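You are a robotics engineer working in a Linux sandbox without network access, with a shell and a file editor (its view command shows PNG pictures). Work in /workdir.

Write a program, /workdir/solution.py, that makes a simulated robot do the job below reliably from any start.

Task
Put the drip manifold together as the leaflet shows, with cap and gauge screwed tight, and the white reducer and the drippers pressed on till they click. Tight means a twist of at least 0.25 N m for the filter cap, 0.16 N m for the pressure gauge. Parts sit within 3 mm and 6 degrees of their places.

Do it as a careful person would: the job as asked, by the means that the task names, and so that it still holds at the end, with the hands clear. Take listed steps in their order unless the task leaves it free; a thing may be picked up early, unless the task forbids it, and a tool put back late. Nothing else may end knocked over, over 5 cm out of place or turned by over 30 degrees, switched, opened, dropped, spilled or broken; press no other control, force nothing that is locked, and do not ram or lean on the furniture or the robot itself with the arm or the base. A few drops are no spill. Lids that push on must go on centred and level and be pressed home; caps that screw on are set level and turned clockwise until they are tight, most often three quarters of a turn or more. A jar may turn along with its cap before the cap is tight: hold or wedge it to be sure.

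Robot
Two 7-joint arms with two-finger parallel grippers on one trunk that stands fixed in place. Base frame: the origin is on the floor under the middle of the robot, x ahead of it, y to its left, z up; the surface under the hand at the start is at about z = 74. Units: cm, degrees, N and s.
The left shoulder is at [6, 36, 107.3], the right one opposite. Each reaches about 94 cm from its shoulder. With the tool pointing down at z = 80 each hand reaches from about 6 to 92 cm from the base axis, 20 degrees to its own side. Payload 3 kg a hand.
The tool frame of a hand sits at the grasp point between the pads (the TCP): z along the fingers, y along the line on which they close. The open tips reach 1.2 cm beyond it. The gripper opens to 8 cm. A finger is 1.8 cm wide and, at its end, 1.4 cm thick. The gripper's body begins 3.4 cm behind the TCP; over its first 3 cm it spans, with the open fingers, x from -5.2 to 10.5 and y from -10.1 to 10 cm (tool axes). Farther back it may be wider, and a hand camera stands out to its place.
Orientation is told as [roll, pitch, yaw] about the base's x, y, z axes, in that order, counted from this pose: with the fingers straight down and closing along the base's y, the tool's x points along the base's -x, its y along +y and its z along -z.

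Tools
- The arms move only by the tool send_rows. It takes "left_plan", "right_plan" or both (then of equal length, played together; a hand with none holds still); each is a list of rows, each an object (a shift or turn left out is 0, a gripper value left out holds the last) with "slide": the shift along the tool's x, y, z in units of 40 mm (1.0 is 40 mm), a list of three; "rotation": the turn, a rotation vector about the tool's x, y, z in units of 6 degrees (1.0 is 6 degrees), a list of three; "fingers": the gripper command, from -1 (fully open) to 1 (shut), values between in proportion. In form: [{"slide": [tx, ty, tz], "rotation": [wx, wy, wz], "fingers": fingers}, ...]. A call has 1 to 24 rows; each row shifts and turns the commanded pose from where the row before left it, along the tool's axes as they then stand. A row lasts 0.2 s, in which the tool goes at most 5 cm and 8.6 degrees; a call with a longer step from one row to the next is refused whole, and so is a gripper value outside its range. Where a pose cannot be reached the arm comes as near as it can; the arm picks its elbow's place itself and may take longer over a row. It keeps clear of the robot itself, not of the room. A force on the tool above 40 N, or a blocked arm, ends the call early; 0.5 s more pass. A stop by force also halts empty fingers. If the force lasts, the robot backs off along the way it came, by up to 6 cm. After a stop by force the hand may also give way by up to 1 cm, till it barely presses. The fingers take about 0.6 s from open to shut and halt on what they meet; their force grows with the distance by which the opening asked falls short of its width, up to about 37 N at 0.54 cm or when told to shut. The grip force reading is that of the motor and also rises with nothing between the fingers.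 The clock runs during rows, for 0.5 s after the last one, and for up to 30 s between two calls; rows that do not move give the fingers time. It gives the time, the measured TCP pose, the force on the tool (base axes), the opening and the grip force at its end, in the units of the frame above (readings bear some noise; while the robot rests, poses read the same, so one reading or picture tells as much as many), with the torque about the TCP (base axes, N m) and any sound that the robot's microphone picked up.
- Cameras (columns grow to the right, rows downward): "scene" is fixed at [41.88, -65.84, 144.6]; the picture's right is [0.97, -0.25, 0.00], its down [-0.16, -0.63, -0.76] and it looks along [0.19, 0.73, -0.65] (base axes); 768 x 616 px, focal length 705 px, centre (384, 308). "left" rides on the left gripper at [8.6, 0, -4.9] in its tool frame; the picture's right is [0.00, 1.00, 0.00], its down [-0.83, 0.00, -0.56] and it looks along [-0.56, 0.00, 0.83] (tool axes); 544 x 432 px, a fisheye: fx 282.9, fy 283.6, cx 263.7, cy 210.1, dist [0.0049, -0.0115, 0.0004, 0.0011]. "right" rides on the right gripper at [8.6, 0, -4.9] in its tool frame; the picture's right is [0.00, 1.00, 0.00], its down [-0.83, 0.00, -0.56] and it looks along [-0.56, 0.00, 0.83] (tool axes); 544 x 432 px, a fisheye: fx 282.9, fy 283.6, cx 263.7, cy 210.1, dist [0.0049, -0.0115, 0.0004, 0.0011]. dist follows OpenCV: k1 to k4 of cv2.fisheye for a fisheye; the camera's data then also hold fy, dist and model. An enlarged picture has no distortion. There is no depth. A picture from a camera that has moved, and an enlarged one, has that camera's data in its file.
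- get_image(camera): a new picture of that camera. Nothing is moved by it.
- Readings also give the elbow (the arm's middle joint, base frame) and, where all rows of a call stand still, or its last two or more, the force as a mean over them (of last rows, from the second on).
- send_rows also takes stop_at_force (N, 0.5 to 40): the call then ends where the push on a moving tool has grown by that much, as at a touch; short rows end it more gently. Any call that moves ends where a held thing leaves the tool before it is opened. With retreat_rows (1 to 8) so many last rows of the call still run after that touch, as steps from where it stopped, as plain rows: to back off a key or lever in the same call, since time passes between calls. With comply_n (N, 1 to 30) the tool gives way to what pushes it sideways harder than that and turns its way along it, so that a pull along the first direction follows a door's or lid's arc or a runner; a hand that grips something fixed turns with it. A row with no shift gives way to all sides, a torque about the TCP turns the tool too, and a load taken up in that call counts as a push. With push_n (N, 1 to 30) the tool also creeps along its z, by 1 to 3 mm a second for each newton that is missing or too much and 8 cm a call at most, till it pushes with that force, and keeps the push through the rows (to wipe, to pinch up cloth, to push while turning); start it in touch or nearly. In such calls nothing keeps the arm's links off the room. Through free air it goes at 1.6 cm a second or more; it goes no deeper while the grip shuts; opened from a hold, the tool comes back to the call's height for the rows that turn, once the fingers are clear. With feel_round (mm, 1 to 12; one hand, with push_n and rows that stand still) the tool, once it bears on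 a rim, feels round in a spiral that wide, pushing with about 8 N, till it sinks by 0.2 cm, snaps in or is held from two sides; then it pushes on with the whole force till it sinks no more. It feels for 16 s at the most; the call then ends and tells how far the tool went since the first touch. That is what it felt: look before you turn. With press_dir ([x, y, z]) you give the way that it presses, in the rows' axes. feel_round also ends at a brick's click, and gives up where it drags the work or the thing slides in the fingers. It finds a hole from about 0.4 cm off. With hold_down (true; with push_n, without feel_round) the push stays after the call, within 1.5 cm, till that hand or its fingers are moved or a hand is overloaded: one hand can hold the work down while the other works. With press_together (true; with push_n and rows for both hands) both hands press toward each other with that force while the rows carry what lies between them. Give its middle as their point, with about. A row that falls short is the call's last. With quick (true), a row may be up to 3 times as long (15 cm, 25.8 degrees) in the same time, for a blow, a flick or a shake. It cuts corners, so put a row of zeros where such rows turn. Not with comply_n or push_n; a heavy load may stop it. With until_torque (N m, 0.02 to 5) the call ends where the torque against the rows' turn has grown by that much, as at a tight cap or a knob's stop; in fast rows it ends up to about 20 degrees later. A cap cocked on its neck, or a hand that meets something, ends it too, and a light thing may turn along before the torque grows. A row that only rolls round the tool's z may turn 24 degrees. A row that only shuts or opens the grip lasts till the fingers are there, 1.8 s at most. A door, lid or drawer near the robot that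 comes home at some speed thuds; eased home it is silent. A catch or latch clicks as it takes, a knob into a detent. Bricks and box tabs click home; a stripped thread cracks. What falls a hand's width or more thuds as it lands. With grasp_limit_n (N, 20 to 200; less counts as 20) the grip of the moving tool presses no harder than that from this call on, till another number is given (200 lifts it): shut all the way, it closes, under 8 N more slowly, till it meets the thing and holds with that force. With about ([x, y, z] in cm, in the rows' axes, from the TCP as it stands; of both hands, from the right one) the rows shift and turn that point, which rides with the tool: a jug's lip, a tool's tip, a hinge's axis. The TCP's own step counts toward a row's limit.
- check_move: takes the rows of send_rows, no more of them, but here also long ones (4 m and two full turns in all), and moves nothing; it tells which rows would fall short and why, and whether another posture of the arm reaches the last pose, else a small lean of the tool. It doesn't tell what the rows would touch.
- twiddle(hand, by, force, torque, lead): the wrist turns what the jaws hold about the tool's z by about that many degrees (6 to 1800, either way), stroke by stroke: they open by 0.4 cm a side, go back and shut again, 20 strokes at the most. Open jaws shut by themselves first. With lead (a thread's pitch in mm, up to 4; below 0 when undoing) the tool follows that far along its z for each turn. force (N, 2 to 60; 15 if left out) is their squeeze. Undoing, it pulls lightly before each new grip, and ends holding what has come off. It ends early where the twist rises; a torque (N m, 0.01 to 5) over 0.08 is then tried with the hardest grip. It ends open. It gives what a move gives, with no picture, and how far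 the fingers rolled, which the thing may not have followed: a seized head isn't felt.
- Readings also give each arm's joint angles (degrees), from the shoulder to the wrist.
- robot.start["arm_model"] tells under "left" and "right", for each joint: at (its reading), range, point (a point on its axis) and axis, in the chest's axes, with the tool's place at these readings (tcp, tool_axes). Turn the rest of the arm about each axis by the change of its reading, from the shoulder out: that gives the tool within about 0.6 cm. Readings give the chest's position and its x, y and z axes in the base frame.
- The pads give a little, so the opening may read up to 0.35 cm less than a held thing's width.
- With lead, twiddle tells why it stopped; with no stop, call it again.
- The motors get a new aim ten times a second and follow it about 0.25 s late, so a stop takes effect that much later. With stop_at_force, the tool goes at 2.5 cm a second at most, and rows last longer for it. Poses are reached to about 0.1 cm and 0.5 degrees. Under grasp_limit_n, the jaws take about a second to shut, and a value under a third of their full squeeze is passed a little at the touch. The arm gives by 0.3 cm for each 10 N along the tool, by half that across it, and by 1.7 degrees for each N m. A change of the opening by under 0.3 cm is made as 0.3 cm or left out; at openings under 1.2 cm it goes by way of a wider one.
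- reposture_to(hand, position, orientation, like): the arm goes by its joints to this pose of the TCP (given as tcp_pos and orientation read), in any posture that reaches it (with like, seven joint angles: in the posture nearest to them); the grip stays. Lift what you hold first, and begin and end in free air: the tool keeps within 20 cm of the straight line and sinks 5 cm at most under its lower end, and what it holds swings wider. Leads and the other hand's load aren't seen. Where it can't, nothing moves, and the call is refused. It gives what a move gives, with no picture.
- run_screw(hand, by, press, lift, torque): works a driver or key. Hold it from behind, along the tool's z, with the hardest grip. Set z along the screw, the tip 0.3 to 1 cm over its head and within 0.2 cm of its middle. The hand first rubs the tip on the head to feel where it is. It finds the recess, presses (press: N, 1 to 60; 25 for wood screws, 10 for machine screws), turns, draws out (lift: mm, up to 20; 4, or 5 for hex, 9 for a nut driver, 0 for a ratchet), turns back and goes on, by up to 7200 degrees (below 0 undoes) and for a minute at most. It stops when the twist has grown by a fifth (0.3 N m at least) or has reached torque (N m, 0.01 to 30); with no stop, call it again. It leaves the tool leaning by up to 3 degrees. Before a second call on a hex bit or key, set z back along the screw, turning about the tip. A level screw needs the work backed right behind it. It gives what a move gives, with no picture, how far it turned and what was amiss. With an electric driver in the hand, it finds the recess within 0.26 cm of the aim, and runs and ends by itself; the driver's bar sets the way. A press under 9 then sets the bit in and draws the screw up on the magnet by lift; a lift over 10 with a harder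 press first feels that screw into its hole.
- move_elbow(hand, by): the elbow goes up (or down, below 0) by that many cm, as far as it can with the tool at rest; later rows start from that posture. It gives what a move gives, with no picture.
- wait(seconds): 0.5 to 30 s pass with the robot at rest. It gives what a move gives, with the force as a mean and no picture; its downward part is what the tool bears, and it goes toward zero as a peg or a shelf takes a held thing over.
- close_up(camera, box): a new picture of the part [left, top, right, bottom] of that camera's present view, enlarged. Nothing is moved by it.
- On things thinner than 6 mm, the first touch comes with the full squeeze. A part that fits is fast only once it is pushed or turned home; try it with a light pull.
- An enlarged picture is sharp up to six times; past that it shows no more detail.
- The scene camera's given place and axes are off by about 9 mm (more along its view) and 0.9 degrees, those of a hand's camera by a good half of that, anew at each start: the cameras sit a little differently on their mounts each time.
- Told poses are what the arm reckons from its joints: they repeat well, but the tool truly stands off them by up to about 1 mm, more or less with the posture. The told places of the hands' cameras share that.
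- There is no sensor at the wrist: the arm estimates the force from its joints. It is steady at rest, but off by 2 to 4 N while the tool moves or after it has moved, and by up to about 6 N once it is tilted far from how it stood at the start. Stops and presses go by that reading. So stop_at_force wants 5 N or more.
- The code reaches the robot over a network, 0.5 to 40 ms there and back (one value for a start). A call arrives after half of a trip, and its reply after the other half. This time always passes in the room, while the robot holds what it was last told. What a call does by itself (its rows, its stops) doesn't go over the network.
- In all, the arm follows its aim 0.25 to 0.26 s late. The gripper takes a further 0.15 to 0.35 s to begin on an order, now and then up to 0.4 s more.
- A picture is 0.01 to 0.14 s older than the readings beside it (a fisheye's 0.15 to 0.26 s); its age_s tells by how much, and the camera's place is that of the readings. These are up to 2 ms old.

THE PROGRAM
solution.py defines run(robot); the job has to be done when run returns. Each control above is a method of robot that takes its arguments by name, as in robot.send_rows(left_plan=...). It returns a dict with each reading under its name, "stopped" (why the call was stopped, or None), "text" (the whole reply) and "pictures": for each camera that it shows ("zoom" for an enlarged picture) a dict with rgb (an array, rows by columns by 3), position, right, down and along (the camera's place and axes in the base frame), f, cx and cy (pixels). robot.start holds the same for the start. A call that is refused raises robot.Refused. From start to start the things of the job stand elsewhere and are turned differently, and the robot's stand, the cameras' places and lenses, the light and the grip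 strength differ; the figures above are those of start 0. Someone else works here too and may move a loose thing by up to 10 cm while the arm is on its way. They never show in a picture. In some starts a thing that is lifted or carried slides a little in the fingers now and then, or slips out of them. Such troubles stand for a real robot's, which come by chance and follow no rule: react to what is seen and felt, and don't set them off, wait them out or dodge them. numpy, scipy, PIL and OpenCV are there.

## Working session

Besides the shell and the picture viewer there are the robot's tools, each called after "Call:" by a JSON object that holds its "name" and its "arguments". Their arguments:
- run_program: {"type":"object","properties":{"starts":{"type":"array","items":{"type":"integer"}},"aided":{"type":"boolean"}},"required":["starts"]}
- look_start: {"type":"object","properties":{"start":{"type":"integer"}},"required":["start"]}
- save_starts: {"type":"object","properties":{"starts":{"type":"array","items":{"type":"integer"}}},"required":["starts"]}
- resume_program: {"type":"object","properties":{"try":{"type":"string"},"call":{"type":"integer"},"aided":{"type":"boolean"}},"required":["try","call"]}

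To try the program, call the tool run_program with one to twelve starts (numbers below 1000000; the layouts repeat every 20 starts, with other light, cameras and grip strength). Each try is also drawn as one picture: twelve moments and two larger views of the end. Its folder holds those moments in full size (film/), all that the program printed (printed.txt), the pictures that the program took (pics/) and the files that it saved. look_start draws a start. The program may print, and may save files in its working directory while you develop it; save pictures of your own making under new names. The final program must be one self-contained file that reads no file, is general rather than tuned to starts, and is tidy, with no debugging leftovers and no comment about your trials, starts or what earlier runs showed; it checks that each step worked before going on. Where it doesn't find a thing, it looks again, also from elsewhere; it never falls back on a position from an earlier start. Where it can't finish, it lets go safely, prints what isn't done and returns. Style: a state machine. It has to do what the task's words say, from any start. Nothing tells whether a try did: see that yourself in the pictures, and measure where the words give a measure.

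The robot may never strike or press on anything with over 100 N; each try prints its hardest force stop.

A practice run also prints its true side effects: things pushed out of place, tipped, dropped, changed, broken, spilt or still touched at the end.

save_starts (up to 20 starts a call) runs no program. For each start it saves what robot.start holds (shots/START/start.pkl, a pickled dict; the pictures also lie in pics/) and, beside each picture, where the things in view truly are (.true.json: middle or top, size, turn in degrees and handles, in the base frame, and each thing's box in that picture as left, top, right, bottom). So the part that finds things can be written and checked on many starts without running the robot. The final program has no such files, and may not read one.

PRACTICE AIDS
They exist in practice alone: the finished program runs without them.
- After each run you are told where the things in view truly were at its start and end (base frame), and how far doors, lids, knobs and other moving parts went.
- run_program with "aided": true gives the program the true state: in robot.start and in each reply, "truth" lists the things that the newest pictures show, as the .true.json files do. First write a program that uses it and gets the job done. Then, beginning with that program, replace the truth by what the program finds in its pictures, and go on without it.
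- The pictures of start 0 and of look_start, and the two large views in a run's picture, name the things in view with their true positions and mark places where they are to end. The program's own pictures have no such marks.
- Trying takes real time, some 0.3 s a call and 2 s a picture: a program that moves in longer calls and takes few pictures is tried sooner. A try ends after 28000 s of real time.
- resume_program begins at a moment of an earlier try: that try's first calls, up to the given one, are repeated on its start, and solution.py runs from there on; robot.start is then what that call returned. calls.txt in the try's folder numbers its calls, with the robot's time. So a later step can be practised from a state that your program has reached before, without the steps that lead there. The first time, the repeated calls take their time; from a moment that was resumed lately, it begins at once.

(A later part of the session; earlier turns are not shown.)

```bash
cd /workdir && cat src/20_view.py src/30_rig.py
```

```text
# ---------------------------------------------------------------- pictures and model fitting

class View:
    """A picture, its camera, and the solids that may hide things in it."""

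    def __init__(self, picture, hand=None, screens=()):
        if hand:
            self.hand, self.tool, self.camera = hand, hand.pose, hand.pose @ hand.mount
        else:
            self.hand, self.tool = None, None
            self.camera = Frame(picture["position"], np.c_[picture["right"], picture["down"], picture["along"]])
        self.rgb = picture["rgb"] * np.array(hand.gain if hand else (1, 1, 1), np.float32)
        self.f = np.array([picture["f"], picture.get("fy", picture["f"])])
        self.middle = np.array([picture["cx"], picture["cy"]]) - 0.5
        self.lens = picture["dist"] if picture.get("model") == "fisheye" else None
        self.size = np.array(picture["rgb"].shape[1::-1])
        self.screens = list(screens)
        self.maps = {}

    def screened(self, screens):
        """The same picture with other screens, and with the camera's seat as it is known by now."""
        twin = copy.copy(self)
        twin.screens = list(screens)
        if self.hand:
            twin.camera = self.tool @ self.hand.mount
        return twin

    def bend(self, a):
        k, s = self.lens, a * a
        return a * (1 + s * (k[0] + s * (k[1] + s * (k[2] + s * k[3]))))

    def pixels(self, q):
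        """Pixels of points given in the camera's axes."""
        if self.lens is None:
            return q[..., :2] / np.maximum(q[..., 2:], 1e-3) * self.f + self.middle
        r = np.linalg.norm(q[..., :2], axis=-1, keepdims=True) + 1e-12
        return q[..., :2] / r * self.bend(np.arctan2(r, q[..., 2:])) * self.f + self.middle

    def project(self, points):
        return self.pixels(self.camera.local(points))

    def rays(self, pixels):
        q = (np.asarray(pixels, float) - self.middle) / self.f
        if self.lens is None:
            return np.concatenate([q, np.ones_like(q[..., :1])], -1) @ self.camera.R.T
        r = np.linalg.norm(q, axis=-1, keepdims=True) + 1e-12
        a = r
        for _ in range(3):
            a = a + r - self.bend(a)
        return np.concatenate([q / r * np.sin(a), np.cos(a)], -1) @ self.camera.R.T

    def on_level(self, pixels, z):
        rays = self.rays(pixels)
        return self.camera.p + rays * (z - self.camera.p[2]) / np.minimum(rays[..., 2:], -1e-3)

    def shows(self, points, margin=3):
        points = np.atleast_2d(points)
        q = self.camera.local(points)
        uv = self.pixels(q)
        seen = (uv > margin).all(-1) & (uv < self.size - 1 - margin).all(-1)
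        seen &= q[..., 2] > 0.55 * np.linalg.norm(q, axis=-1)
        return seen & in_sight(self.camera.p, points, self.screens)

    def map(self, colour):
        """How much each pixel has of a colour; over 1 where it clearly has it."""
        if colour not in self.maps:
            r, g, b = cv2.split(cv2.GaussianBlur(self.rgb, (0, 0), 0.7))
            self.maps[colour] = COLOURS[colour](r, g, b, (r + g + b) / 3 + 25).astype(np.float32)
        return self.maps[colour]

    def sample(self, colour, pixels):
        uv = np.asarray(pixels, np.float32).reshape(-1, pixels.shape[-2], 2)
        values = cv2.remap(self.map(colour), uv, None, cv2.INTER_LINEAR, borderMode=cv2.BORDER_REPLICATE)
        return values.reshape(pixels.shape[:-1] + values.shape[2:])


COLOURS = {
    "red": lambda r, g, b, s: (r - 1.5 * g + 0.5 * b) / s / 0.42,
    "green": lambda r, g, b, s: (g - np.maximum(r, b)) / s / 0.24,
    "yellow": lambda r, g, b, s: (np.minimum(r, 1.25 * g) - b - np.maximum(r - 1.6 * g, 0)) / s / 0.62,
    "blue": lambda r, g, b, s: (b - 0.5 * r - 0.5 * g) / s / 0.27,
    "white": lambda r, g, b, s: (np.minimum(r, b) - 100) / 55,
    "light": lambda r, g, b, s: (s - 75) / 40,
    "dark": lambda r, g, b, s: (110 - s) / 22,
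    "warm": lambda r, g, b, s: (r - 0.5 * g - 0.5 * b) / s / 0.1,
    "any": lambda r, g, b, s: 1.5 * np.log(cv2.merge([r, g, b]) + 25),
}

Piece = namedtuple("Piece", "points colour")
Fit = namedtuple("Fit", "x support count error")


class Shape:
    """Convex pieces; their joint outline is what a picture shows. A piece of no colour only hides."""

    def __init__(self, pieces):
        self.pieces = pieces
        self.points = np.vstack([piece.points for piece in pieces])
        self.starts = np.cumsum([0] + [len(piece.points) for piece in pieces])

    def hulls(self, uv):
        return [a + cv2.convexHull(uv[a:b].astype(np.float32), returnPoints=False)[:, 0]
                for a, b in zip(self.starts, self.starts[1:])]

    def outline(self, uv, spacing):
        """For each piece: its colour, samples of its free outline as blends of two points, their normals."""
        hulls = self.hulls(uv)
        sides = [uv[np.roll(h, -1)] - uv[h] for h in hulls]
        lengths = [np.linalg.norm(s, axis=1) + 1e-9 for s in sides]
        normals = [np.c_[s[:, 1], -s[:, 0]] / n[:, None] for s, n in zip(sides, lengths)]
        for i, (piece, hull) in enumerate(zip(self.pieces, hulls)):
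            if piece.colour is None or len(hull) < 3:
                continue
            run = np.r_[0, np.cumsum(lengths[i])]
            at = np.linspace(0, run[-1], int(np.clip(run[-1] / spacing, 12, 90)), endpoint=False)
            side = np.searchsorted(run, at, side="right") - 1
            a, b, t = hull[side], np.roll(hull, -1)[side], ((at - run[side]) / lengths[i][side])[:, None]
            spot = uv[a] * (1 - t) + uv[b] * t + 1.5 * normals[i][side]
            free = np.ones(len(at), bool)
            for j, other in enumerate(hulls):
                if j != i and len(other) > 2:
                    free &= (spot @ normals[j].T - (uv[other] * normals[j]).sum(1)).max(1) > 0.5
            yield piece.colour, a[free], b[free], t[free], normals[i][side][free]


def find_edges(view, colour, spots, normals, reach):
    """Along each normal: how far off the colour ends, and how sharply."""
    steps = np.arange(-reach - 2, reach + 2.1, 0.5)
    lines = spots[:, None] + steps[None, :, None] * normals[:, None]
    across = normals[:, None, ::-1] * [1, -1]
    values = sum(view.sample(colour, lines + k * across) for k in (-1.0, 0.0, 1.0)) / 3
    drop, steps = values[:, :-6] - values[:, 6:], steps[3:-3]
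    if colour == "any":
        drop = np.minimum(np.linalg.norm(drop, axis=-1), 0.5 + 0.2 * np.linalg.norm(drop, axis=-1))
    best = np.clip(np.argmax(drop * (1 - 0.5 * (steps / steps[-1]) ** 2), axis=1), 1, len(steps) - 2)
    before, peak, after = (drop[np.arange(len(best)), best + k] for k in (-1, 0, 1))
    bias = np.clip((after - before) / np.maximum(4 * peak - 2 * before - 2 * after, 1e-6), -1, 1)
    return steps[best] + 0.5 * bias, peak


def fit(shape, place, x, spread, views, reaches):
    """Move the shape's outline onto the edges in the views.

    place(x, view) gives the shape's points in the camera's axes; spread tells how far each of x may be
    off; reaches tells, round by round, how far (cm) edges are looked for.
    """
    x = first = np.array(x, float)
    spread = np.array(spread, float)
    support, count, error = 0.0, 0, 9.0
    for reach in reaches:
        marks, count = [], 0
        for view in views:
            q = place(x, view)
            scale = view.f[0] / np.linalg.norm(q.mean(0))
            uv, found = view.pixels(q), []
            for colour, a, b, t, normals in shape.outline(uv, max(3.0, 0.1 * scale)):
                spots = q[a] * (1 - t) + q[b] * t
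                seen = view.shows(view.camera(spots)) if len(a) else np.zeros(0, bool)
                if seen.any():
                    a, b, t, normals, spots = a[seen], b[seen], t[seen], normals[seen], view.pixels(spots[seen])
                    off, sharp = find_edges(view, colour, spots, normals, max(2.5, round(reach * scale)))
                    weight = np.clip((sharp - 0.1) / 0.25, 0, 1)
                    found.append((a, b, t, normals, (spots * normals).sum(1) + off, weight))
                    count += len(a)
            if found:
                marks.append((view, scale, *map(np.concatenate, zip(*found))))
        if count < 8:
            return Fit(x, 0.0, count, 9.0)

        def misses(x):
            out = []
            for view, _, a, b, t, normals, edge, _ in marks:
                q = place(x, view)
                out.append((view.pixels(q[a] * (1 - t) + q[b] * t) * normals).sum(1) - edge)
            return np.concatenate(out)

        weights = np.concatenate([m[-1] for m in marks])
        scales = np.concatenate([np.full(len(m[-1]), m[1]) for m in marks])
        slack = np.maximum(0.7, reach * scales / 6)
        here = misses(x)
        slope = np.stack([(misses(x + d) - here) / 1e-3 for d in 1e-3 * np.eye(len(x))], 1)
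        step = np.zeros(len(x))
        for soft in (3, 2, 1, 1, 1, 1):
            w = weights / (1 + ((here + slope @ step) / (soft * slack)) ** 2) / slack ** 2 / 4
            normal = slope.T @ (slope * w[:, None]) + np.diag(spread ** -2.0)
            step = -np.linalg.solve(normal, slope.T @ (w * here) + (x - first) / spread ** 2)
        x = x + step
        left = abs(here + slope @ step)
        good = (weights > 0.3) & (left < np.maximum(2.2 * slack, 0.045 * scales))
        support, error = good.mean(), float(np.sqrt(np.mean(left[good] ** 2))) if good.any() else 9.0
    return Fit(x, support, count, error)


# ---------------------------------------------------------------- the robot

TABLE = 74.0
TABLE_COLOUR = np.array([108.0, 123.0, 114.0])
FINGERTIP = 1.2
EMPTY = 0.25
ARM_SPAN = 71.9
WRIST = (0, 0, -20.7)
CAMERA = Frame((8.6, 0, -4.86), turn(EY, -34.2) @ turn(EZ, 90))
HAND_BODY = [((-2.2, -10.3, -6.5), (2.2, 10.3, -3.4)), ((-3.1, -10.3, -11.3), (3.1, 10.3, -6.5)),
             ((-5.3, -1.8, -8.4), (-2.2, 1.8, -4.3)), ((7.4, -1.4, -8.8), (11.2, 1.4, -5.1)),
             ((3.1, -0.7, -10.5), (7.4, 0.7, -7.0)), ((-4.8, -9.5, -16.0), (4.8, 9.5, -11.3)),
             ((-5.5, -5.5, -26.0), (5.5, 5.5, -16.0))]
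FINGER = [((-0.6, 0.0, 0.9), (0.6, 1.45, FINGERTIP)), ((-0.9, 0.0, -0.65), (0.9, 1.45, 0.9)),
          ((-1.0, 0.7, -1.7), (1.0, 2.1, -0.65)), ((-1.05, 1.2, -3.4), (1.05, 2.65, -1.7))]


def finger_spans(width):
    return [((low[0], side * (width / 2 + low[1]), low[2]), (high[0], side * (width / 2 + high[1]), high[2]))
            for side in (1, -1) for low, high in FINGER]


def skin(spans, pitch):
    """Points all over the faces of boxes."""
    points = []
    for low, high in spans:
        ticks = [np.linspace(a, b, math.ceil(abs(b - a) / pitch) + 1) for a, b in zip(low, high)]
        grid = np.stack(np.meshgrid(*ticks, indexing="ij"), -1).reshape(-1, 3)
        points.append(grid[(np.isclose(grid, low) | np.isclose(grid, high)).any(1)])
    return np.vstack(points)


BODY_SKIN = np.vstack([skin(HAND_BODY[:1] + HAND_BODY[2:4], 0.9), skin(HAND_BODY[1:2] + HAND_BODY[4:], 2.0)])


@functools.lru_cache(maxsize=None)
def finger_skin(width):
    return skin(finger_spans(width), 0.45)


def hand_solids(pose, width, pad=0.0):
    return [Box(pose, np.minimum(a, b) - pad, np.maximum(a, b) + pad) for a, b in finger_spans(width) + HAND_BODY]


def hand_room(pose, width, solids, load=(), ample=3.0):
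    """How far a hand, and the points of its load, stay from the solids; its body wants 0.3 cm more."""
    fingers, body = pose(finger_skin(round(width, 1))), pose(BODY_SKIN)
    if fingers[:, 2].min() < TABLE + 0.04:
        return -1.0
    gap = room(fingers, solids, min(ample, body[:, 2].min() - TABLE - 0.3))
    gap = room(pose(load), solids, gap) if len(load) else gap
    return room(body, solids, gap + 0.3) - 0.3


def gap_between(a, b):
    return np.linalg.norm(a.p - b.p), math.degrees(Rotation.from_matrix(a.R.T @ b.R).magnitude())


def blend(a, b, t):
    return Frame(a.p + t * (b.p - a.p), a.R @ spin(t * Rotation.from_matrix(a.R.T @ b.R).as_rotvec(degrees=True)))


def facing(target, yaw, tilt, distance):
    """The tool pose whose camera looks at the target."""
    axes = aim(yaw, tilt)
    return Frame(target - axes @ CAMERA((0, 0, distance)), axes)


def row_for(step, width=None):
    rotation = Rotation.from_matrix(step.R).as_rotvec(degrees=True)
    row = {"slide": np.round(step.p / 4, 5).tolist(), "rotation": np.round(rotation / 6, 5).tolist()}
    return row if width is None else dict(row, fingers=float(np.clip(1 - width / 4, -1, 1)))


class Trouble(Exception):
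    """A step did not go as planned."""


class Hand:
    """One arm: where it is (pose), where it was told to be (order), and what it holds (load, at held)."""

    def __init__(self, name, side):
        self.name, self.side, self.other = name, side, None
        self.shoulder = np.array([6.0, 36.0 * side, 107.3])
        self.park = Frame((63, 50 * side, 98), aim())
        self.mount, self.gain, self.manifold = CAMERA, np.ones(3), None
        self.pose = self.order = Frame()
        self.width, self.force, self.moment, self.joints = 8.0, np.zeros(3), np.zeros(3), np.zeros(7)
        self.load, self.held, self.mishaps = None, None, []

    def bearing(self, point):
        return heading(point - self.shoulder)

    def twist(self, pose):
        """The tool's turn about its own z, counted from the middle of what the wrist allows."""
        forearm = unit(pose(WRIST) - self.shoulder) - 0.35 * EZ
        return wrap(heading(-forearm @ pose.R) + 45 * self.side)

    def yaw(self, pose):
        """The tool's yaw, counted on past a half turn as the wrist winds."""
        rough = self.twist(pose) + self.bearing(pose.p) - 45 * self.side
        return rough + wrap(tool_yaw(pose) - rough)

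    def slack(self, pose):
        """By how many cm the arm could stretch farther at this pose."""
        way = pose(WRIST) - self.shoulder
        along = way @ pose.axis
        return ARM_SPAN - math.hypot(along, math.sqrt(max(way @ way - along ** 2, 0)) - 8.8)

    def overreach(self, pose, slack=0.8):
        """How far the pose lies outside of what the arm can do, on its own side of the other arm."""
        spare = self.slack(pose)
        return max(0, slack - spare, spare - 47, (abs(self.twist(pose)) - 146) / 10, -24 - self.side * pose.p[1])

    def reaches(self, pose, slack=0.8):
        return not self.overreach(pose, slack)

    def strain(self, pose):
        """A cost for poses near the arm's limits, and near those at which something went wrong."""
        gaps = [gap_between(pose, other) for other in self.mishaps if np.linalg.norm(pose.p - other.p) < 5]
        return (0.7 * max(0, 4 - self.slack(pose)) + 0.1 * max(0, abs(self.twist(pose)) - 115)
                + sum(8 * max(0, 1 - shift / 5) * max(0, 1 - degrees / 40) for shift, degrees in gaps))

    def solids(self, pad=0.0):
        return hand_solids(self.pose, self.width, pad)

    def fingers(self):
        return self.solids(0.08)[:2 * len(FINGER)]

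    def load_skin(self):
        return self.held(self.load.kind.skin) if self.load else ()

    def path(self, start, goal, step=4.5, sweep=7.5):
        """Poses from start to goal, easing in and out; the wrist turns the way that it is free to."""
        leans = [Rotation.from_matrix(swing(-EZ, f.axis)).as_rotvec(degrees=True) for f in (start, goal)]
        yaws = [self.yaw(f) for f in (start, goal)]
        degrees = math.hypot(np.linalg.norm(leans[1] - leans[0]), yaws[1] - yaws[0])
        count = max(np.linalg.norm(goal.p - start.p) / step, degrees / sweep)
        speeds = np.ones(max(1, math.ceil(count)))
        if count > 1.5:
            speeds = np.r_[0.3, 0.7, speeds[1:], 0.6, 0.2]
        return [Frame(start.p + t * (goal.p - start.p),
                      spin(leans[0] + t * (leans[1] - leans[0])) @ aim(yaws[0] + t * (yaws[1] - yaws[0])))
                for t in np.cumsum(speeds) / speeds.sum()]

    def through(self, goals, step=4.5, sweep=7.5):
        poses = [self.order]
        for goal in goals:
            poses += self.path(poses[-1], goal, step, sweep)
        return poses[1:]


class Rig:
    """The two arms and their cameras."""

    def __init__(self, robot):
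        self.robot = robot
        self.left, self.right = Hand("left", 1), Hand("right", -1)
        self.hands = (self.left, self.right)
        self.left.other, self.right.other = self.right, self.left
        self.sounds = ""
        self.read(robot.start)
        for hand in self.hands:
            hand.order = hand.pose

    def read(self, reply):
        for hand in self.hands:
            axes = Rotation.from_euler("xyz", reply[hand.name + "_orientation"], degrees=True).as_matrix()
            hand.pose = Frame(reply[hand.name + "_tcp_pos"], axes @ FINGERS_DOWN)
            hand.width = reply[hand.name + "_grip_width"]
            hand.force = np.array(reply[hand.name + "_force"])
            hand.moment = np.array(reply[hand.name + "_moment"])
            hand.joints = np.array(reply[hand.name + "_joint angles"])
        self.sounds += str(reply.get("heard") or "")
        return reply.get("stopped")

    def send(self, paths, free=True, width=None, **options):
        """Lead one hand or both through poses, and the fingers to a width; gives why they were stopped, or None.

        In free air the readings correct what is known of the order; in touch the arm gives, and they don't.
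        """
        length, stopped = max(map(len, paths.values())), None
        for first in range(0, length, 24):
            plans = {}
            for hand, poses in paths.items():
                rows = plans[hand.name + "_plan"] = []
                for i in range(first, min(first + 24, length)):
                    pose = poses[min(i, len(poses) - 1)]
                    rows.append(row_for(hand.order.inverse() @ pose, width))
                    hand.order = pose
            stopped = self.read(self.robot.send_rows(**plans, **options))
            if stopped or free and any(gap_between(hand.order, hand.pose)[0] > 1.0 for hand in paths):
                break
        for hand in paths:
            shift, degrees = gap_between(hand.order, hand.pose)
            if stopped or free:
                hand.order = blend(hand.order, hand.pose, 1.0 if stopped or shift > 0.15 or degrees > 0.8 else 0.5)
        return stopped

    def move(self, hand, *goals, step=4.5, width=None):
        """Go through free air, and make sure that the hand got there with its load."""
        for _ in range(2):
            stopped = self.send({hand: hand.through(goals, step) + [goals[-1]] * 2}, width=width)
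            shift, degrees = gap_between(hand.pose, goals[-1])
            log('move', hand, stopped or '', 'OFF %.2f %.1f' % (shift, degrees) if shift > 0.15 or degrees > 0.8 else '')  #DEV
            self.check_load(hand, stopped)
            if shift < 0.3 and degrees < 2:
                return
            if shift > 2 or degrees > 10:
                break
            goals = goals[-1:]
        hand.mishaps.append(goals[-1])
        raise Trouble(stopped or "the %s arm fell short" % hand.name)

    def feel(self, hand, goal, force=6, step=0.45):
        """Go to the goal, or to a touch that a second try confirms; gives how far the hand stayed short."""
        short = math.inf
        for _ in range(4):
            before = short
            stopped = self.send({hand: hand.through([goal], step) + [goal]}, free=False, stop_at_force=force)
            short = gap_between(hand.pose, goal)[0]
            log('feel', hand, 'short %.2f' % short, (stopped or '')[:70])  #DEV
            self.check_load(hand, stopped)
            if not stopped or short < 0.12 or before - short < 0.08:
                break
        return short

    def check_load(self, hand, stopped=None):
        if hand.load and (hand.width < EMPTY or "left the tool" in (stopped or "")):
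            raise Trouble("the %s slipped out of the fingers" % hand.load.kind.name)

    def grip(self, hand, width, **options):
        self.read(self.robot.send_rows(**{hand.name + "_plan": [row_for(Frame(), width)]}, **options))
        log('grip %.1f' % width, hand)  #DEV

    def shut(self, hand, force=20):
        self.grip(hand, 0, grasp_limit_n=force)

    def narrow(self, hand):
        """Close slowly, so that a part askew between the fingers doesn't shoot off; rows at rest would wait for them."""
        widths = np.arange(hand.width - 0.3, 1.5, -0.3)
        rows = [row_for(Frame(0.004 * (-1) ** i * EZ), width) for i, width in enumerate(widths)]
        self.read(self.robot.send_rows(**{hand.name + "_plan": rows}, grasp_limit_n=20))

    def release(self, hand, width):
        """Take the strain off the arm, and open."""
        self.send({hand: [hand.pose]}, free=False)
        hand.load = None
        self.grip(hand, width)
        hand.order = hand.pose

    def untwist(self, hand):
        """Bring the shoulder's joints, which can wind up against each other, back to the middle."""
        if max(abs(hand.joints[[0, 2, 4]])) > 60 or hand.joints[1] < 0:
            try:
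                self.read(self.robot.reposture_to(hand=hand.name, position=hand.park.p.tolist(), orientation=[0, 0, 0],
                                                  like=[-14, 14, 0, 109, 0, 57, -14]))
                log('untwist', hand)  #DEV
            except self.robot.Refused as refusal:
                print("the arm stays as it is:", refusal)
            hand.order = hand.pose

    def wait(self, seconds):
        self.read(self.robot.wait(seconds=seconds))

    def view(self, hand, picture, screens=()):
        return View(picture, hand, [*hand.fingers(), *hand.other.solids(0.1), *screens])

    def look(self, hand, screens=()):
        return self.view(hand, self.robot.get_image(camera=hand.name)["pictures"][hand.name], screens)

    def zoom(self, hand, points, screens=()):
        """An enlarged picture that holds the points."""
        lens = View(self.robot.start["pictures"][hand.name], hand)
        uv = lens.project(points)
        low, high = np.clip(uv.min(0) - 4, 0, lens.size - 30), np.clip(uv.max(0) + 4, 30, lens.size)
        reply = self.robot.close_up(camera=hand.name, box=[*map(float, low), *map(float, high)])
        return self.view(hand, reply["pictures"]["zoom"], screens)
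```

```bash
cd /workdir && cat src/40_manifold.py src/50_things.py
```

```text
# ---------------------------------------------------------------- the manifold and the cameras' mounts

SOCKET_TOP = 5.9
SOCKETS = np.array([(x, y, SOCKET_TOP) for x in (2.2, -2.2) for y in (4.2, 0.0, -4.2)])
STUD_Y, HOUSING_Y, NIPPLE_Y = 9.6, 15.8, 21.8
SOCKET_RIM = Shape([Piece(ring_points(1.0, 0), "light")])
PADS = Shape([Piece(np.vstack([corners((-0.92, 4 * side, -0.495), (0.92, 4.875 * side, 0.865)),
                               corners((-0.585, 4 * side, -0.495), (0.585, 4.875 * side, FINGERTIP))]), "dark")
              for side in (1, -1)])


def level_grid(middle, half, pitch, z):
    xs, ys = (m + np.arange(-round(h / pitch), round(h / pitch) + 1) * pitch for m, h in zip(middle, half))
    return np.stack(np.meshgrid(xs, ys, [z], indexing="ij"), -1)[:, :, 0]


def match_sockets(view, middle, half, yaws, pitch):
    """Where the six light rings show best: (likeness, frame)."""
    grid = level_grid(middle, np.add(half, 6.5), pitch, TABLE + SOCKET_TOP)
    picture = np.clip(view.sample("light", view.project(grid)), -0.5, 3)
    picture[~view.shows(grid.reshape(-1, 3), 0).reshape(picture.shape)] = 1
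    patch, best = level_grid((0, 0), (6.5, 6.5), pitch, SOCKET_TOP), (0.0, None)
    for yaw in yaws:
        gap = np.linalg.norm(patch[:, :, None] - SOCKETS @ turn(EZ, yaw).T, axis=-1).min(-1)
        inside = (abs(patch @ turn(EZ, yaw))[..., :2] < (3.5, 5.5)).all(-1)
        pattern = cv2.GaussianBlur(((gap > 0.5) & (gap < 1.0)).astype(np.float32), (0, 0), 0.15 / pitch)
        likeness = cv2.matchTemplate(picture, pattern, cv2.TM_CCOEFF_NORMED, mask=inside.astype(np.float32))
        likeness[~(abs(likeness) < 1)] = 0
        spot = np.array(np.unravel_index(likeness.argmax(), likeness.shape)) + len(patch) // 2
        if likeness.max() > best[0]:
            best = (float(likeness.max()), flat_frame(*grid[tuple(spot)][:2], TABLE, yaw))
    return best


def yaw_of(frame):
    return heading(frame.R[:, 0])


def socket_marks(view, manifold):
    """The pixels of the sockets' middles in a close view, as (view, socket, pixel)."""
    _, frame = match_sockets(view, manifold.p[:2], (2.5, 2.5), yaw_of(manifold) + np.arange(-3, 4, 1.5), 0.07)
    marks = []
    for socket in SOCKETS if frame else ():
        found = fit(SOCKET_RIM, lambda x, v: v.camera.local(SOCKET_RIM.points * x[2] + frame(socket) + (*x[:2], 0)),
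                    (0, 0, 1), (0.3, 0.3, 0.1), [view], (0.3, 0.2, 0.1, 0.06))
        if found.support > 0.75 and found.count > 20 and abs(found.x[2] - 1) < 0.09:
            marks.append((view, socket, view.project(frame(socket) + (*found.x[:2], 0))))
    return marks


def pad_marks(views, mount):
    """The pixels of the open pads' middles in wide views, as (view, place on the tool, pixel)."""
    def seat(x):
        return mount.inverse() @ Frame(x[:3], turn(CAMERA.axis, x[3]))

    views = [view.screened([]) for view in views]
    found = fit(PADS, lambda x, v: seat(x)(PADS.points), np.zeros(4), (0.3, 0.3, 0.3, 1), views,
                (0.4, 0.3, 0.2, 0.15, 0.1, 0.06))
    if found.support < 0.6:
        return []
    return [(views[0], spot, views[0].pixels(seat(found.x)(spot))) for spot in ((0, 4.4, 0.3), (0, -4.4, 0.3))]


def solve_mount(sockets, pads, manifold):
    """The camera's true seat on the hand and the manifold's frame, with the misfit in cm."""
    views = list({id(view): view for view, _, _ in sockets}.values())
    first = np.r_[np.zeros(6), manifold.p[:2], TABLE, yaw_of(manifold), np.zeros(3 * len(views))]
    spread = np.r_[0.6, 0.6, 0.6, 0.6, 0.6, 0.6, 5, 5, 0.06, 10, np.full(3 * len(views), 0.05)]

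    def misses(x):
        mount, frame = CAMERA @ Frame(x[:3], spin(x[3:6])), flat_frame(*x[6:10])
        cameras = [(view.tool @ mount).moved(shift) for view, shift in zip(views, x[10:].reshape(-1, 3))]
        gaps = [(view.pixels(cameras[views.index(view)].local(frame(spot))) - pixel) / view.f * 25
                for view, spot, pixel in sockets]
        gaps += [(view.pixels(mount.local(spot)) - pixel) / view.f * 10 for view, spot, pixel in pads]
        return np.r_[np.ravel(gaps) / 0.01, (x - first) / spread]

    result = least_squares(misses, first)
    x = result.x
    return CAMERA @ Frame(x[:3], spin(x[3:6])), flat_frame(*x[6:10]), 0.01 * np.std(result.fun[:-len(first)])


def colour_gain(view):
    """Gains that give the table its usual colour."""
    grid = level_grid((55, view.camera.p[1]), (18, 25), 1.0, TABLE).reshape(-1, 3)
    u, v = view.project(grid[view.shows(grid)]).astype(int).T
    return np.clip(TABLE_COLOUR / np.median(view.rgb[v, u], axis=0), 0.6, 1.6)


# ---------------------------------------------------------------- the things on the table, and finding them

WORK_AREA = ((64.0, 0.0), (40.0, 64.0))
SURE = 0.67
LEDGES = (0.85, 2.0, 4.3, 5.9)
BOSS_TOP = 2.38
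Rest = namedtuple("Rest", "height rise colour top radius off ways", defaults=[1.5, 2])
Grips = namedtuple("Grips", "hold handle waist")


class Kind:
    """A round part: its sections as (colour, profile), where it is gripped, and the ways in which it can rest.

    The grips are places on the axis: hold, to fit it; handle, to pass it on; waist, to move it while it lies.
    A rest tells the height of the middle and how far the axis rises (degrees), and of the patch by which the
    part is spotted the colour, the height, the radius, how far off the middle it may be, and how many ways round
    it leaves open. The part may have come to one of its tumbles by a fall, or to one of its props, against an edge.
    """

    def __init__(self, name, sections, grips, rests, tumbles=(), props=(), bore=0.0):
        self.name, self.grips, self.bore = name, grips, bore
        self.rests, self.tumbles, self.props = list(rests), list(tumbles), list(props)
        pieces = [Piece(lathe(profile), colour) for colour, profile in sections]
        self.shape = Shape(pieces)
        self.shaded = Shape([Piece(points, "any" if colour in (None, "white") else colour) for points, colour in pieces])
        self.drums = [(max(r for r, _ in profile), profile[0][1], profile[-1][1]) for _, profile in sections]
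        self.cores = {}
        for (colour, _), (radius, low, high) in zip(sections, self.drums):
            for z in (0.8 * low + 0.2 * high, 0.2 * low + 0.8 * high):
                self.cores.setdefault(colour, []).extend(ring_points(0.55 * radius + 0.45 * bore, z, count=6))
        self.skin = np.vstack([ring_points(radius, z, count=24) for radius, low, high in self.drums
                               for z in np.linspace(low, high, math.ceil((high - low) / 0.45) + 1)])
        self.ends = self.drums[0][1], self.drums[-1][2]

    def shape_at(self, frame):
        return self.shape

    def thickness(self, z):
        return next(2 * radius for radius, _, high in self.drums if high > z)

    def solids(self, frame):
        return [Cylinder(frame, *drum) for drum in self.drums]

    def box(self, frame, margin):
        return frame(corners(self.skin.min(0) - margin, self.skin.max(0) + margin))


class Gauge(Kind):
    """Its chrome body mirrors the table: it is told by its dial while it stands, else by its stub and by any edge."""

    def shape_at(self, frame):
        return Shape(self.shape.pieces[-1:]) if frame.axis[2] > 0.9 else self.shaded


def dripper_kind(colour):
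    profiles = [[(0.31, -1.93), (0.39, -1.78), (0.39, -0.65)], [(1.0, -0.65), (1.0, 0.66), (0.87, 0.78)],
                [(0.25, 0.78), (0.25, 1.44)], [(0.33, 1.44), (0.215, 1.95)]]
    return Kind(colour + " dripper", [(colour, profile) for profile in profiles], Grips(1.0, -1.72, 0.05),
                [Rest(1.0, 0, colour, 1.1, 0.9)], props=[Rest(1.1, rise, colour, 1.2, 0.9) for rise in (22, -22)])


RED, GREEN, YELLOW = map(dripper_kind, ("red", "green", "yellow"))
FILTER = Kind("filter", [("blue", [(1.29, -3.0), (1.35, -2.94), (1.35, -2.28)]), (None, [(1.28, -2.28), (1.28, 2.25)]),
                         ("blue", [(1.35, 2.25), (1.35, 2.85), (1.2, 3.0)])], Grips(2.7, -1.0, 0.0),
              [Rest(3.01, 90, "blue", 5.8, 1.1)], [Rest(1.35, 0, "blue", 1.7, 0.6, 3.0)],
              [Rest(1.9, 13, "blue", 2.0, 0.6, 3.0)])
SEAL = Kind("seal", [("red", [(2.475, -0.22), (2.475, 0.22)])], Grips(0.8, 0.25, None),
            [Rest(2.22, 90, "red", 2.3, 2.45), Rest(0.22, 90, "red", 0.3, 2.45)],
            props=[Rest(0.75, 76, "red", 0.8, 2.4), *(Rest(z, 63, "red", z, 2.3) for z in (1.3, 1.95))], bore=1.92)
CAP = Kind("cap", [("blue", [(2.5, -1.94), (2.5, 1.44), (2.12, 1.94)])], Grips(0.7, -1.75, 0.0),
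           [Rest(1.94, 90, "blue", 3.0, 2.0)], [Rest(1.94, -90, "blue", 3.0, 2.0), Rest(2.5, 0, "blue", 3.0, 1.7)])
GAUGE = Gauge("gauge", [("yellow", [(0.95, -1.6), (1.0, -1.55), (1.0, -0.04)]),
                        (None, [(2.05, -0.04), (2.1, 0.01), (2.1, 1.4), (2.02, 1.58)]),
                        ("white", [(2.0, 1.46), (1.92, 1.56)])], Grips(1.0, -1.35, 0.7),
              [Rest(1.6, 90, "white", 3.15, 1.6)],
              [Rest(1.56, -90, "yellow", 2.9, 0.8), Rest(2.1, 0, "yellow", 2.6, 0.7, 1.5, 9),
               Rest(1.69, 36, "yellow", 1.0, 0.5, 2.1, 9)])
REDUCER = Kind("reducer", [("white", [(1.6, -3.5), (1.6, -1.15)]), ("white", [(1.4, -1.15), (1.4, 1.11), (1.1, 1.51)]),
                           ("yellow", [(0.76, 1.51), (0.76, 3.1), (0.62, 3.54)])], Grips(0.6, -2.4, -0.1),
               [Rest(1.45, -2.5, "white", 1.7, 1.3)], [Rest(3.5, 90, "white", 3.0, 1.2)],
               [Rest(1.8, rise, "white", 2.0, 1.3) for rise in (12, -15)])


def manifold_solids(frame):
    drums = [(x, y, 1.0, SOCKET_TOP) for x, y, _ in SOCKETS]
    drums += [(0, STUD_Y, 1.2, 5.4), (0, STUD_Y, 0.5, 6.3), (0, HOUSING_Y, 2.45, 6.45), (0, HOUSING_Y, 1.8, 8.1),
              (0, NIPPLE_Y, 1.6, 5.0), (0, NIPPLE_Y, 0.75, 6.9)]
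    return [Box(frame, (-5, -7.2, 0), (5, 24.8, 1.0)), Box(frame, (-3.8, -6.1, 0), (3.8, 6.1, 4.3)),
            Box(frame, (-1.4, 6, 0), (1.4, NIPPLE_Y, 4.0)),
            *(Cylinder(frame.slid((x, y, 0)), radius, 0, top) for x, y, radius, top in drums)]


class Slab:
    """A box of one colour that stands on the table, told by the face that shows: rack, stand or leaflet."""

    def __init__(self, name, colour, face, half, depth, area):
        self.name, self.colour, self.face, self.area = name, colour, face, area
        self.low, self.high = (-half[0], -half[1], -depth), (*half, 0)
        self.shape = Shape([Piece(face(corners(self.low, self.high)), colour)])
        self.inner, self.outer = (face(self.border(np.add(half, grow))) for grow in (-1.0, 1.2))

    @staticmethod
    def border(half):
        along = np.linspace(-0.85, 0.85, 6)
        return np.array([spot for t in along for side in (1, -1) for spot in ((t, side, 0), (side, t, 0))]) * (*half, 0)

    def solid(self, frame):
        return Box(frame @ self.face, self.low, self.high)

    def find(self, views, manifold):
        """Its frame, looked for in its area round the manifold, or None."""
        places = manifold(level_grid(*self.area, 1.0, 0).reshape(-1, 3))
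        best, guess = 0.1, None
        for yaw in yaw_of(manifold) + np.arange(-16, 17, 4):
            points = places[:, None] + np.vstack([self.inner, self.outer]) @ turn(EZ, yaw).T
            total, weight = 0, 1e-3
            for view in views:
                uv = view.project(points)
                seen = ((uv > 0) & (uv < view.size)).all(-1)
                total, weight = total + seen * np.clip(view.sample(self.colour, uv) - 0.4, 0, 1), weight + seen
            inner, outer = np.split(total / weight, 2, axis=1)
            score = (inner - outer).mean(1)
            if score.max() > best:
                best, guess = score.max(), flat_frame(*places[score.argmax()], yaw)
        return guess and self.refit(guess, views, (2.0, 1.4, 1.0, 0.6, 0.4, 0.3))

    def refit(self, guess, views, reaches):
        def frame(x):
            return guess @ flat_frame(x[0], x[1], 0, x[2])

        return frame(fit(self.shape, lambda x, view: view.camera.local(frame(x)(self.shape.points)), np.zeros(3),
                         np.array([1, 1, 3]) * reaches[0], views, reaches).x)


RACK = Slab("rack", "warm", Frame((0, 0, 2.0)), (4.5, 7.8), 2.0, ((-4, -24), (12, 12)))
STAND = Slab("seal's stand", "warm", Frame((0, 0, 0.7)), (3.0, 6.2), 0.7, ((-12, 32), (12, 14)))
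LEAFLET = Slab("leaflet", "white", Frame((7.5, 0, 13.2), turn(EY, -60)), (15.0, 21.0), 0.3, ((16, 8), (11, 22)))


def layer(views, grid, colour):
    """What most views show of a colour on a level grid: from -1 to 1, and -1 where none sees."""
    stack = []
    for view in views:
        coarse = grid[2::4, 2::4]
        seen = view.shows(coarse.reshape(-1, 3)).reshape(coarse.shape[:2]).astype(np.uint8)
        if seen.any():
            values = np.clip(2 * view.sample(colour, view.project(grid)) - 1.8, -1, 1)
            stack.append(np.where(cv2.resize(seen, grid.shape[1::-1], interpolation=cv2.INTER_NEAREST), values, 9))
    stack = np.sort(stack + [np.full(grid.shape[:2], 9.0)], axis=0)
    count = (stack < 9).sum(0)[None]
    middle = sum(np.take_along_axis(stack, k, 0)[0] for k in (np.maximum(count - 1, 0) // 2, count // 2)) / 2
    return np.where(count[0] > 0, middle, -1).astype(np.float32)


def spots_of(kind, rest, views, area):
    """Places where a patch of the part's colour shows at the height of this rest, the clearest first."""
    pitch = 0.3
    grid = level_grid(*area, pitch, TABLE + rest.top)
    radii = np.linalg.norm(level_grid((0, 0), (rest.radius + 2.4,) * 2, pitch, 0), axis=-1)
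    colour = layer(views, grid, rest.colour)
    inside, around = (cv2.filter2D(colour, -1, (mask / mask.sum()).astype(np.float32), borderType=cv2.BORDER_REPLICATE)
                      for mask in ((radii <= rest.radius) & (radii >= kind.bore), radii > rest.radius + 1.8))
    score = cv2.GaussianBlur(inside - np.maximum(around + 0.5, 0), (0, 0), 0.6)
    peaks = (score >= cv2.dilate(score, np.ones((9, 9)))) & (score > -0.3)
    spots = []
    for spot in grid[peaks][np.argsort(-score[peaks])][:300]:
        if all(np.linalg.norm(spot - other) > 1.2 for other in spots):
            spots.append(spot)
    return spots


def nearest_views(views, point, count):
    showing = [view for view in views if view.shows(point + corners((-1, -1, 0), (1, 1, 1))).sum() >= 3]
    return sorted(showing, key=lambda view: np.linalg.norm(view.camera.p - point) / view.f[0])[:count]


def locate(shape, guess, views, shifts, turns, reaches):
    """Fit a shape, beginning at a guessed frame: (support, frame).

    shifts (three vectors) and turns (two, in degrees) tell which ways and how far the guess may be off.
    """
    def frame(x):
        return Frame(guess.p + x[:3] @ shifts, spin(x[3:] @ turns) @ guess.R)

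    found = fit(shape, lambda x, view: view.camera.local(frame(x)(shape.points)), np.zeros(5), np.ones(5),
                views, reaches)
    return found.support, frame(found.x)


def locate_resting(kind, guess, views, slip, reaches, give=1.0):
    """Fit a part that rests on something; give scales how far its height and its rise may change."""
    level = unit(np.cross(EZ, guess.axis) + 1e-6 * EX)
    sideways, rising, height = (25 * slip, 4 * give, 0.12 * give) if abs(guess.axis[2]) < 0.99 else (0.1, 0.1, 0.03)
    turns = np.array([sideways * np.cross(guess.axis, level), rising * level])
    return locate(kind.shape_at(guess), guess, views, np.diag([slip, slip, height]), turns, reaches)


def colour_met(kind, frames, views, paint):
    """For each frame, given as places and axes: how well the views show the part's colour there."""
    places, axes = frames
    points = np.stack([places[:, None] + np.array(kind.cores[paint]) @ R.T for R in axes])
    points = points.reshape(-1, len(kind.cores[paint]), 3)
    score = sum(np.clip(view.sample(paint, view.project(points)), 0, 1.3).mean(1) for view in views)
    return score.reshape(len(axes), len(places)) / len(views)


def resting_guesses(kind, rest, spot, views):
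    """The frames near a spot in which the part's colour is best met, in each of the ways round that it leaves open."""
    places = level_grid(spot[:2], (rest.off,) * 2, 0.3, TABLE + rest.height).reshape(-1, 3)
    axes = [turn(EZ, yaw) @ turn(EY, 90 - rest.rise) for yaw in (range(0, 360, 10) if abs(rest.rise) < 90 else [0])]
    score = colour_met(kind, (places, axes), views, rest.colour)
    first = score.max(1).argmax()
    return [Frame(places[score[i] >= score[i].max() - 0.02].mean(0), axes[i])
            for i in {(first + way * len(axes) // rest.ways) % len(axes) for way in range(rest.ways)}]


def find_parts(kind, fallen, views, fixed, area):
    """What looks like a part of this kind, resting in the area; a fallen one may rest anyhow, and on anything."""
    rests = [(0.0, rest) for rest in kind.rests]
    if fallen:
        rests += [(0.0, rest) for rest in kind.tumbles + kind.props]
        rests += itertools.product(LEDGES, kind.rests[-1:] + kind.tumbles)
    parts = []
    for ledge, rest in rests:
        rest = rest._replace(height=rest.height + ledge, top=rest.top + ledge)
        spots = [spot for spot in spots_of(kind, rest, views, area) if room(spot, fixed) > 0.25
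                 and (not ledge or room((*spot[:2], TABLE + ledge), fixed) < 0.1 + kind.bore)]
        for spot in spots[:4 if ledge else 10]:
            near = nearest_views(views, spot, 4)
            for guess in resting_guesses(kind, rest, spot, near) if near else ():
                support, frame = locate_resting(kind, guess, near, 0.6, (0.6, 0.4, 0.3, 0.2, 0.15))
                if support > SURE and room(frame(kind.skin), fixed) > -0.5:
                    parts.append(Part(kind, frame, support - 0.04 * (rest not in kind.rests)))
    return parts


def find_in_hand(holder, view):
    """Where a held part is, in the tool's frame: it may have slid along the pads and turned between them.

    In the other hand's view it may seem off across the pads as well, as each arm has its own reckoning.
    """
    kind, tool, expected = holder.load.kind, holder.pose, holder.pose @ holder.held
    guesses = [expected]
    paint = "yellow" if kind is REDUCER else kind.rests[0].colour
    if paint != "white":
        places = expected.p + level_grid((0, 0), (1.2, 1.2), 0.15, 0).reshape(-1, 3) @ tool.R.T[[0, 2, 1]]
        axes = [turn(tool.R[:, 1], degrees) @ expected.R for degrees in range(-30, 31, 6)]
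        score = colour_met(kind, (places, axes), [view], paint)
        for i in {2, 5, 8, score.max(1).argmax()}:
            guesses.append(Frame(places[score[i] >= score[i].max() - 0.02].mean(0), axes[i]))
    else:
        guesses += [expected.moved(tool.R @ (x, 0, z)) for x in (-0.5, 0, 0.5) for z in (-0.5, 0, 0.5) if x or z]
    aside, skew = (0.04, 1) if view.hand is holder else (0.25, 3)
    shifts = tool.R.T * np.array([[0.4], [aside], [0.4]])
    turns = np.array([8 * tool.R[:, 1], skew * unit(np.cross(tool.R[:, 1], expected.axis) + 1e-6 * EX)])
    fits = [locate(kind.shaded, guess, [view], shifts, turns, (0.4, 0.3, 0.2, 0.1, 0.06, 0.04)) for guess in guesses]
    log('  in hand fits', [round(float(s), 2) for s, f in fits])  #DEV
    support, frame = max([(fits[0][0] + 0.03, fits[0][1])] + fits[1:], key=lambda f: f[0])
    return support, tool.inverse() @ frame


def find_on_seat(kind, home, views):
    """Where a part is that should be at home, and may have stuck on the way down: (support, frame)."""
    guesses = [home, home.moved(0.6 * EZ)]
    if kind is SEAL:
        guesses += [home.moved(rise * EZ) for rise in (1.7, 3.6)]
        for yaw, (rise, tilt, shift) in itertools.product(range(0, 360, 45), ((0.9, 22, 0.3), (2.5, 35, 0.4))):
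            high = turn(EZ, yaw) @ EX
            guesses.append(Frame(home.p + rise * EZ - shift * high, turn(np.cross(high, EZ), tilt)))
    slip, lean = (0.15, 6) if kind is SEAL else (0.05, 2)
    fits = [locate(kind.shaded, guess, views, np.diag([slip, slip, 0.3]), lean * np.array([EX, EY]),
                   (0.4, 0.3, 0.2, 0.1, 0.06, 0.04)) for guess in guesses]
    return max([(fits[0][0] + 0.03, fits[0][1])] + fits[1:], key=lambda found: found[0])


class Part:
    """A part at a frame; support tells how well the last pictures bore it out, and is 0 if they didn't show it."""

    def __init__(self, kind, frame, support=0.0):
        self.kind, self.frame, self.support = kind, frame, support

    def solids(self):
        return self.kind.solids(self.frame)

    def overlaps(self, other):
        gap = np.linalg.norm(self.frame.p - other.frame.p)
        return gap < 1.8 or gap < 5 and min(room(self.frame.p, other.solids()), room(other.frame.p, self.solids())) < 0.5


class Bench:
    """What is known to be on the table."""

    def __init__(self, needed):
        self.needed = Counter(needed)
        self.manifold, self.slabs = None, {}
        self.loose, self.fitted = [], []
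        self.fallen, self.astray = set(), False

    def fixed(self):
        solids = manifold_solids(self.manifold) + [slab.solid(frame) for slab, frame in self.slabs.items()]
        if LEAFLET in self.slabs:
            solids.append(Box(self.slabs[LEAFLET] @ LEAFLET.face, (-15, -21, -18), (15, 21, 0)))
        return solids + [solid for part in self.fitted for solid in part.solids()]

    def solids(self, but=None):
        solids = self.fixed() + [solid for part in self.loose if part is not but for solid in part.solids()]
        if STAND in self.slabs:
            post, peg = (self.slabs[STAND].slid((0, y, 0)) for y in (3.2, -4.4))
            solids += [Cylinder(post, 2.2, 0, 2.0), Cylinder(post, 1.85, 0, BOSS_TOP), Cylinder(peg, 0.4, 0, 1.7)]
        return solids

    def of_kind(self, kind):
        return [part for part in self.loose if part.kind is kind]

    def find_slabs(self, views):
        views = [view.screened(view.screens + manifold_solids(self.manifold)) for view in views]
        found = {slab: slab.find(views, self.manifold) for slab in (RACK, STAND, LEAFLET)}
        self.slabs.update({slab: frame for slab, frame in found.items() if frame})

    def refit_rack(self, view):
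        if RACK in self.slabs and np.linalg.norm(self.slabs[RACK].p - view.camera.p) < 35:
            view = view.screened(view.screens + manifold_solids(self.manifold))
            self.slabs[RACK] = RACK.refit(self.slabs[RACK], [view], (0.3, 0.25, 0.2, 0.15))

    def find_loose(self, views, area=WORK_AREA):
        """Take the parts that the views show in the area; others stay where they were, unless found elsewhere."""
        fixed = self.fixed()
        views = [view.screened(view.screens + fixed) for view in views]
        missing = self.needed - Counter(part.kind for part in self.fitted)
        claims = [(part.support, part) for kind in missing
                  for part in find_parts(kind, kind in self.fallen, views, fixed, area)]
        for part in self.loose:
            missed = (abs(part.frame.p[:2] - area[0]) < area[1]).all() and nearest_views(views, part.frame.p, 1)
            claims.append((0.0 if missed else 0.8, Part(part.kind, part.frame)))
        self.loose = []
        for _, part in sorted(claims, key=lambda claim: -claim[0]):
            if len(self.of_kind(part.kind)) < missing[part.kind] and not any(map(part.overlaps, self.loose)):
                self.loose.append(part)
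                if part.support: log('  found', part.kind.name, '%.2f' % part.support, part.frame.p, part.frame.axis)  #DEV
```

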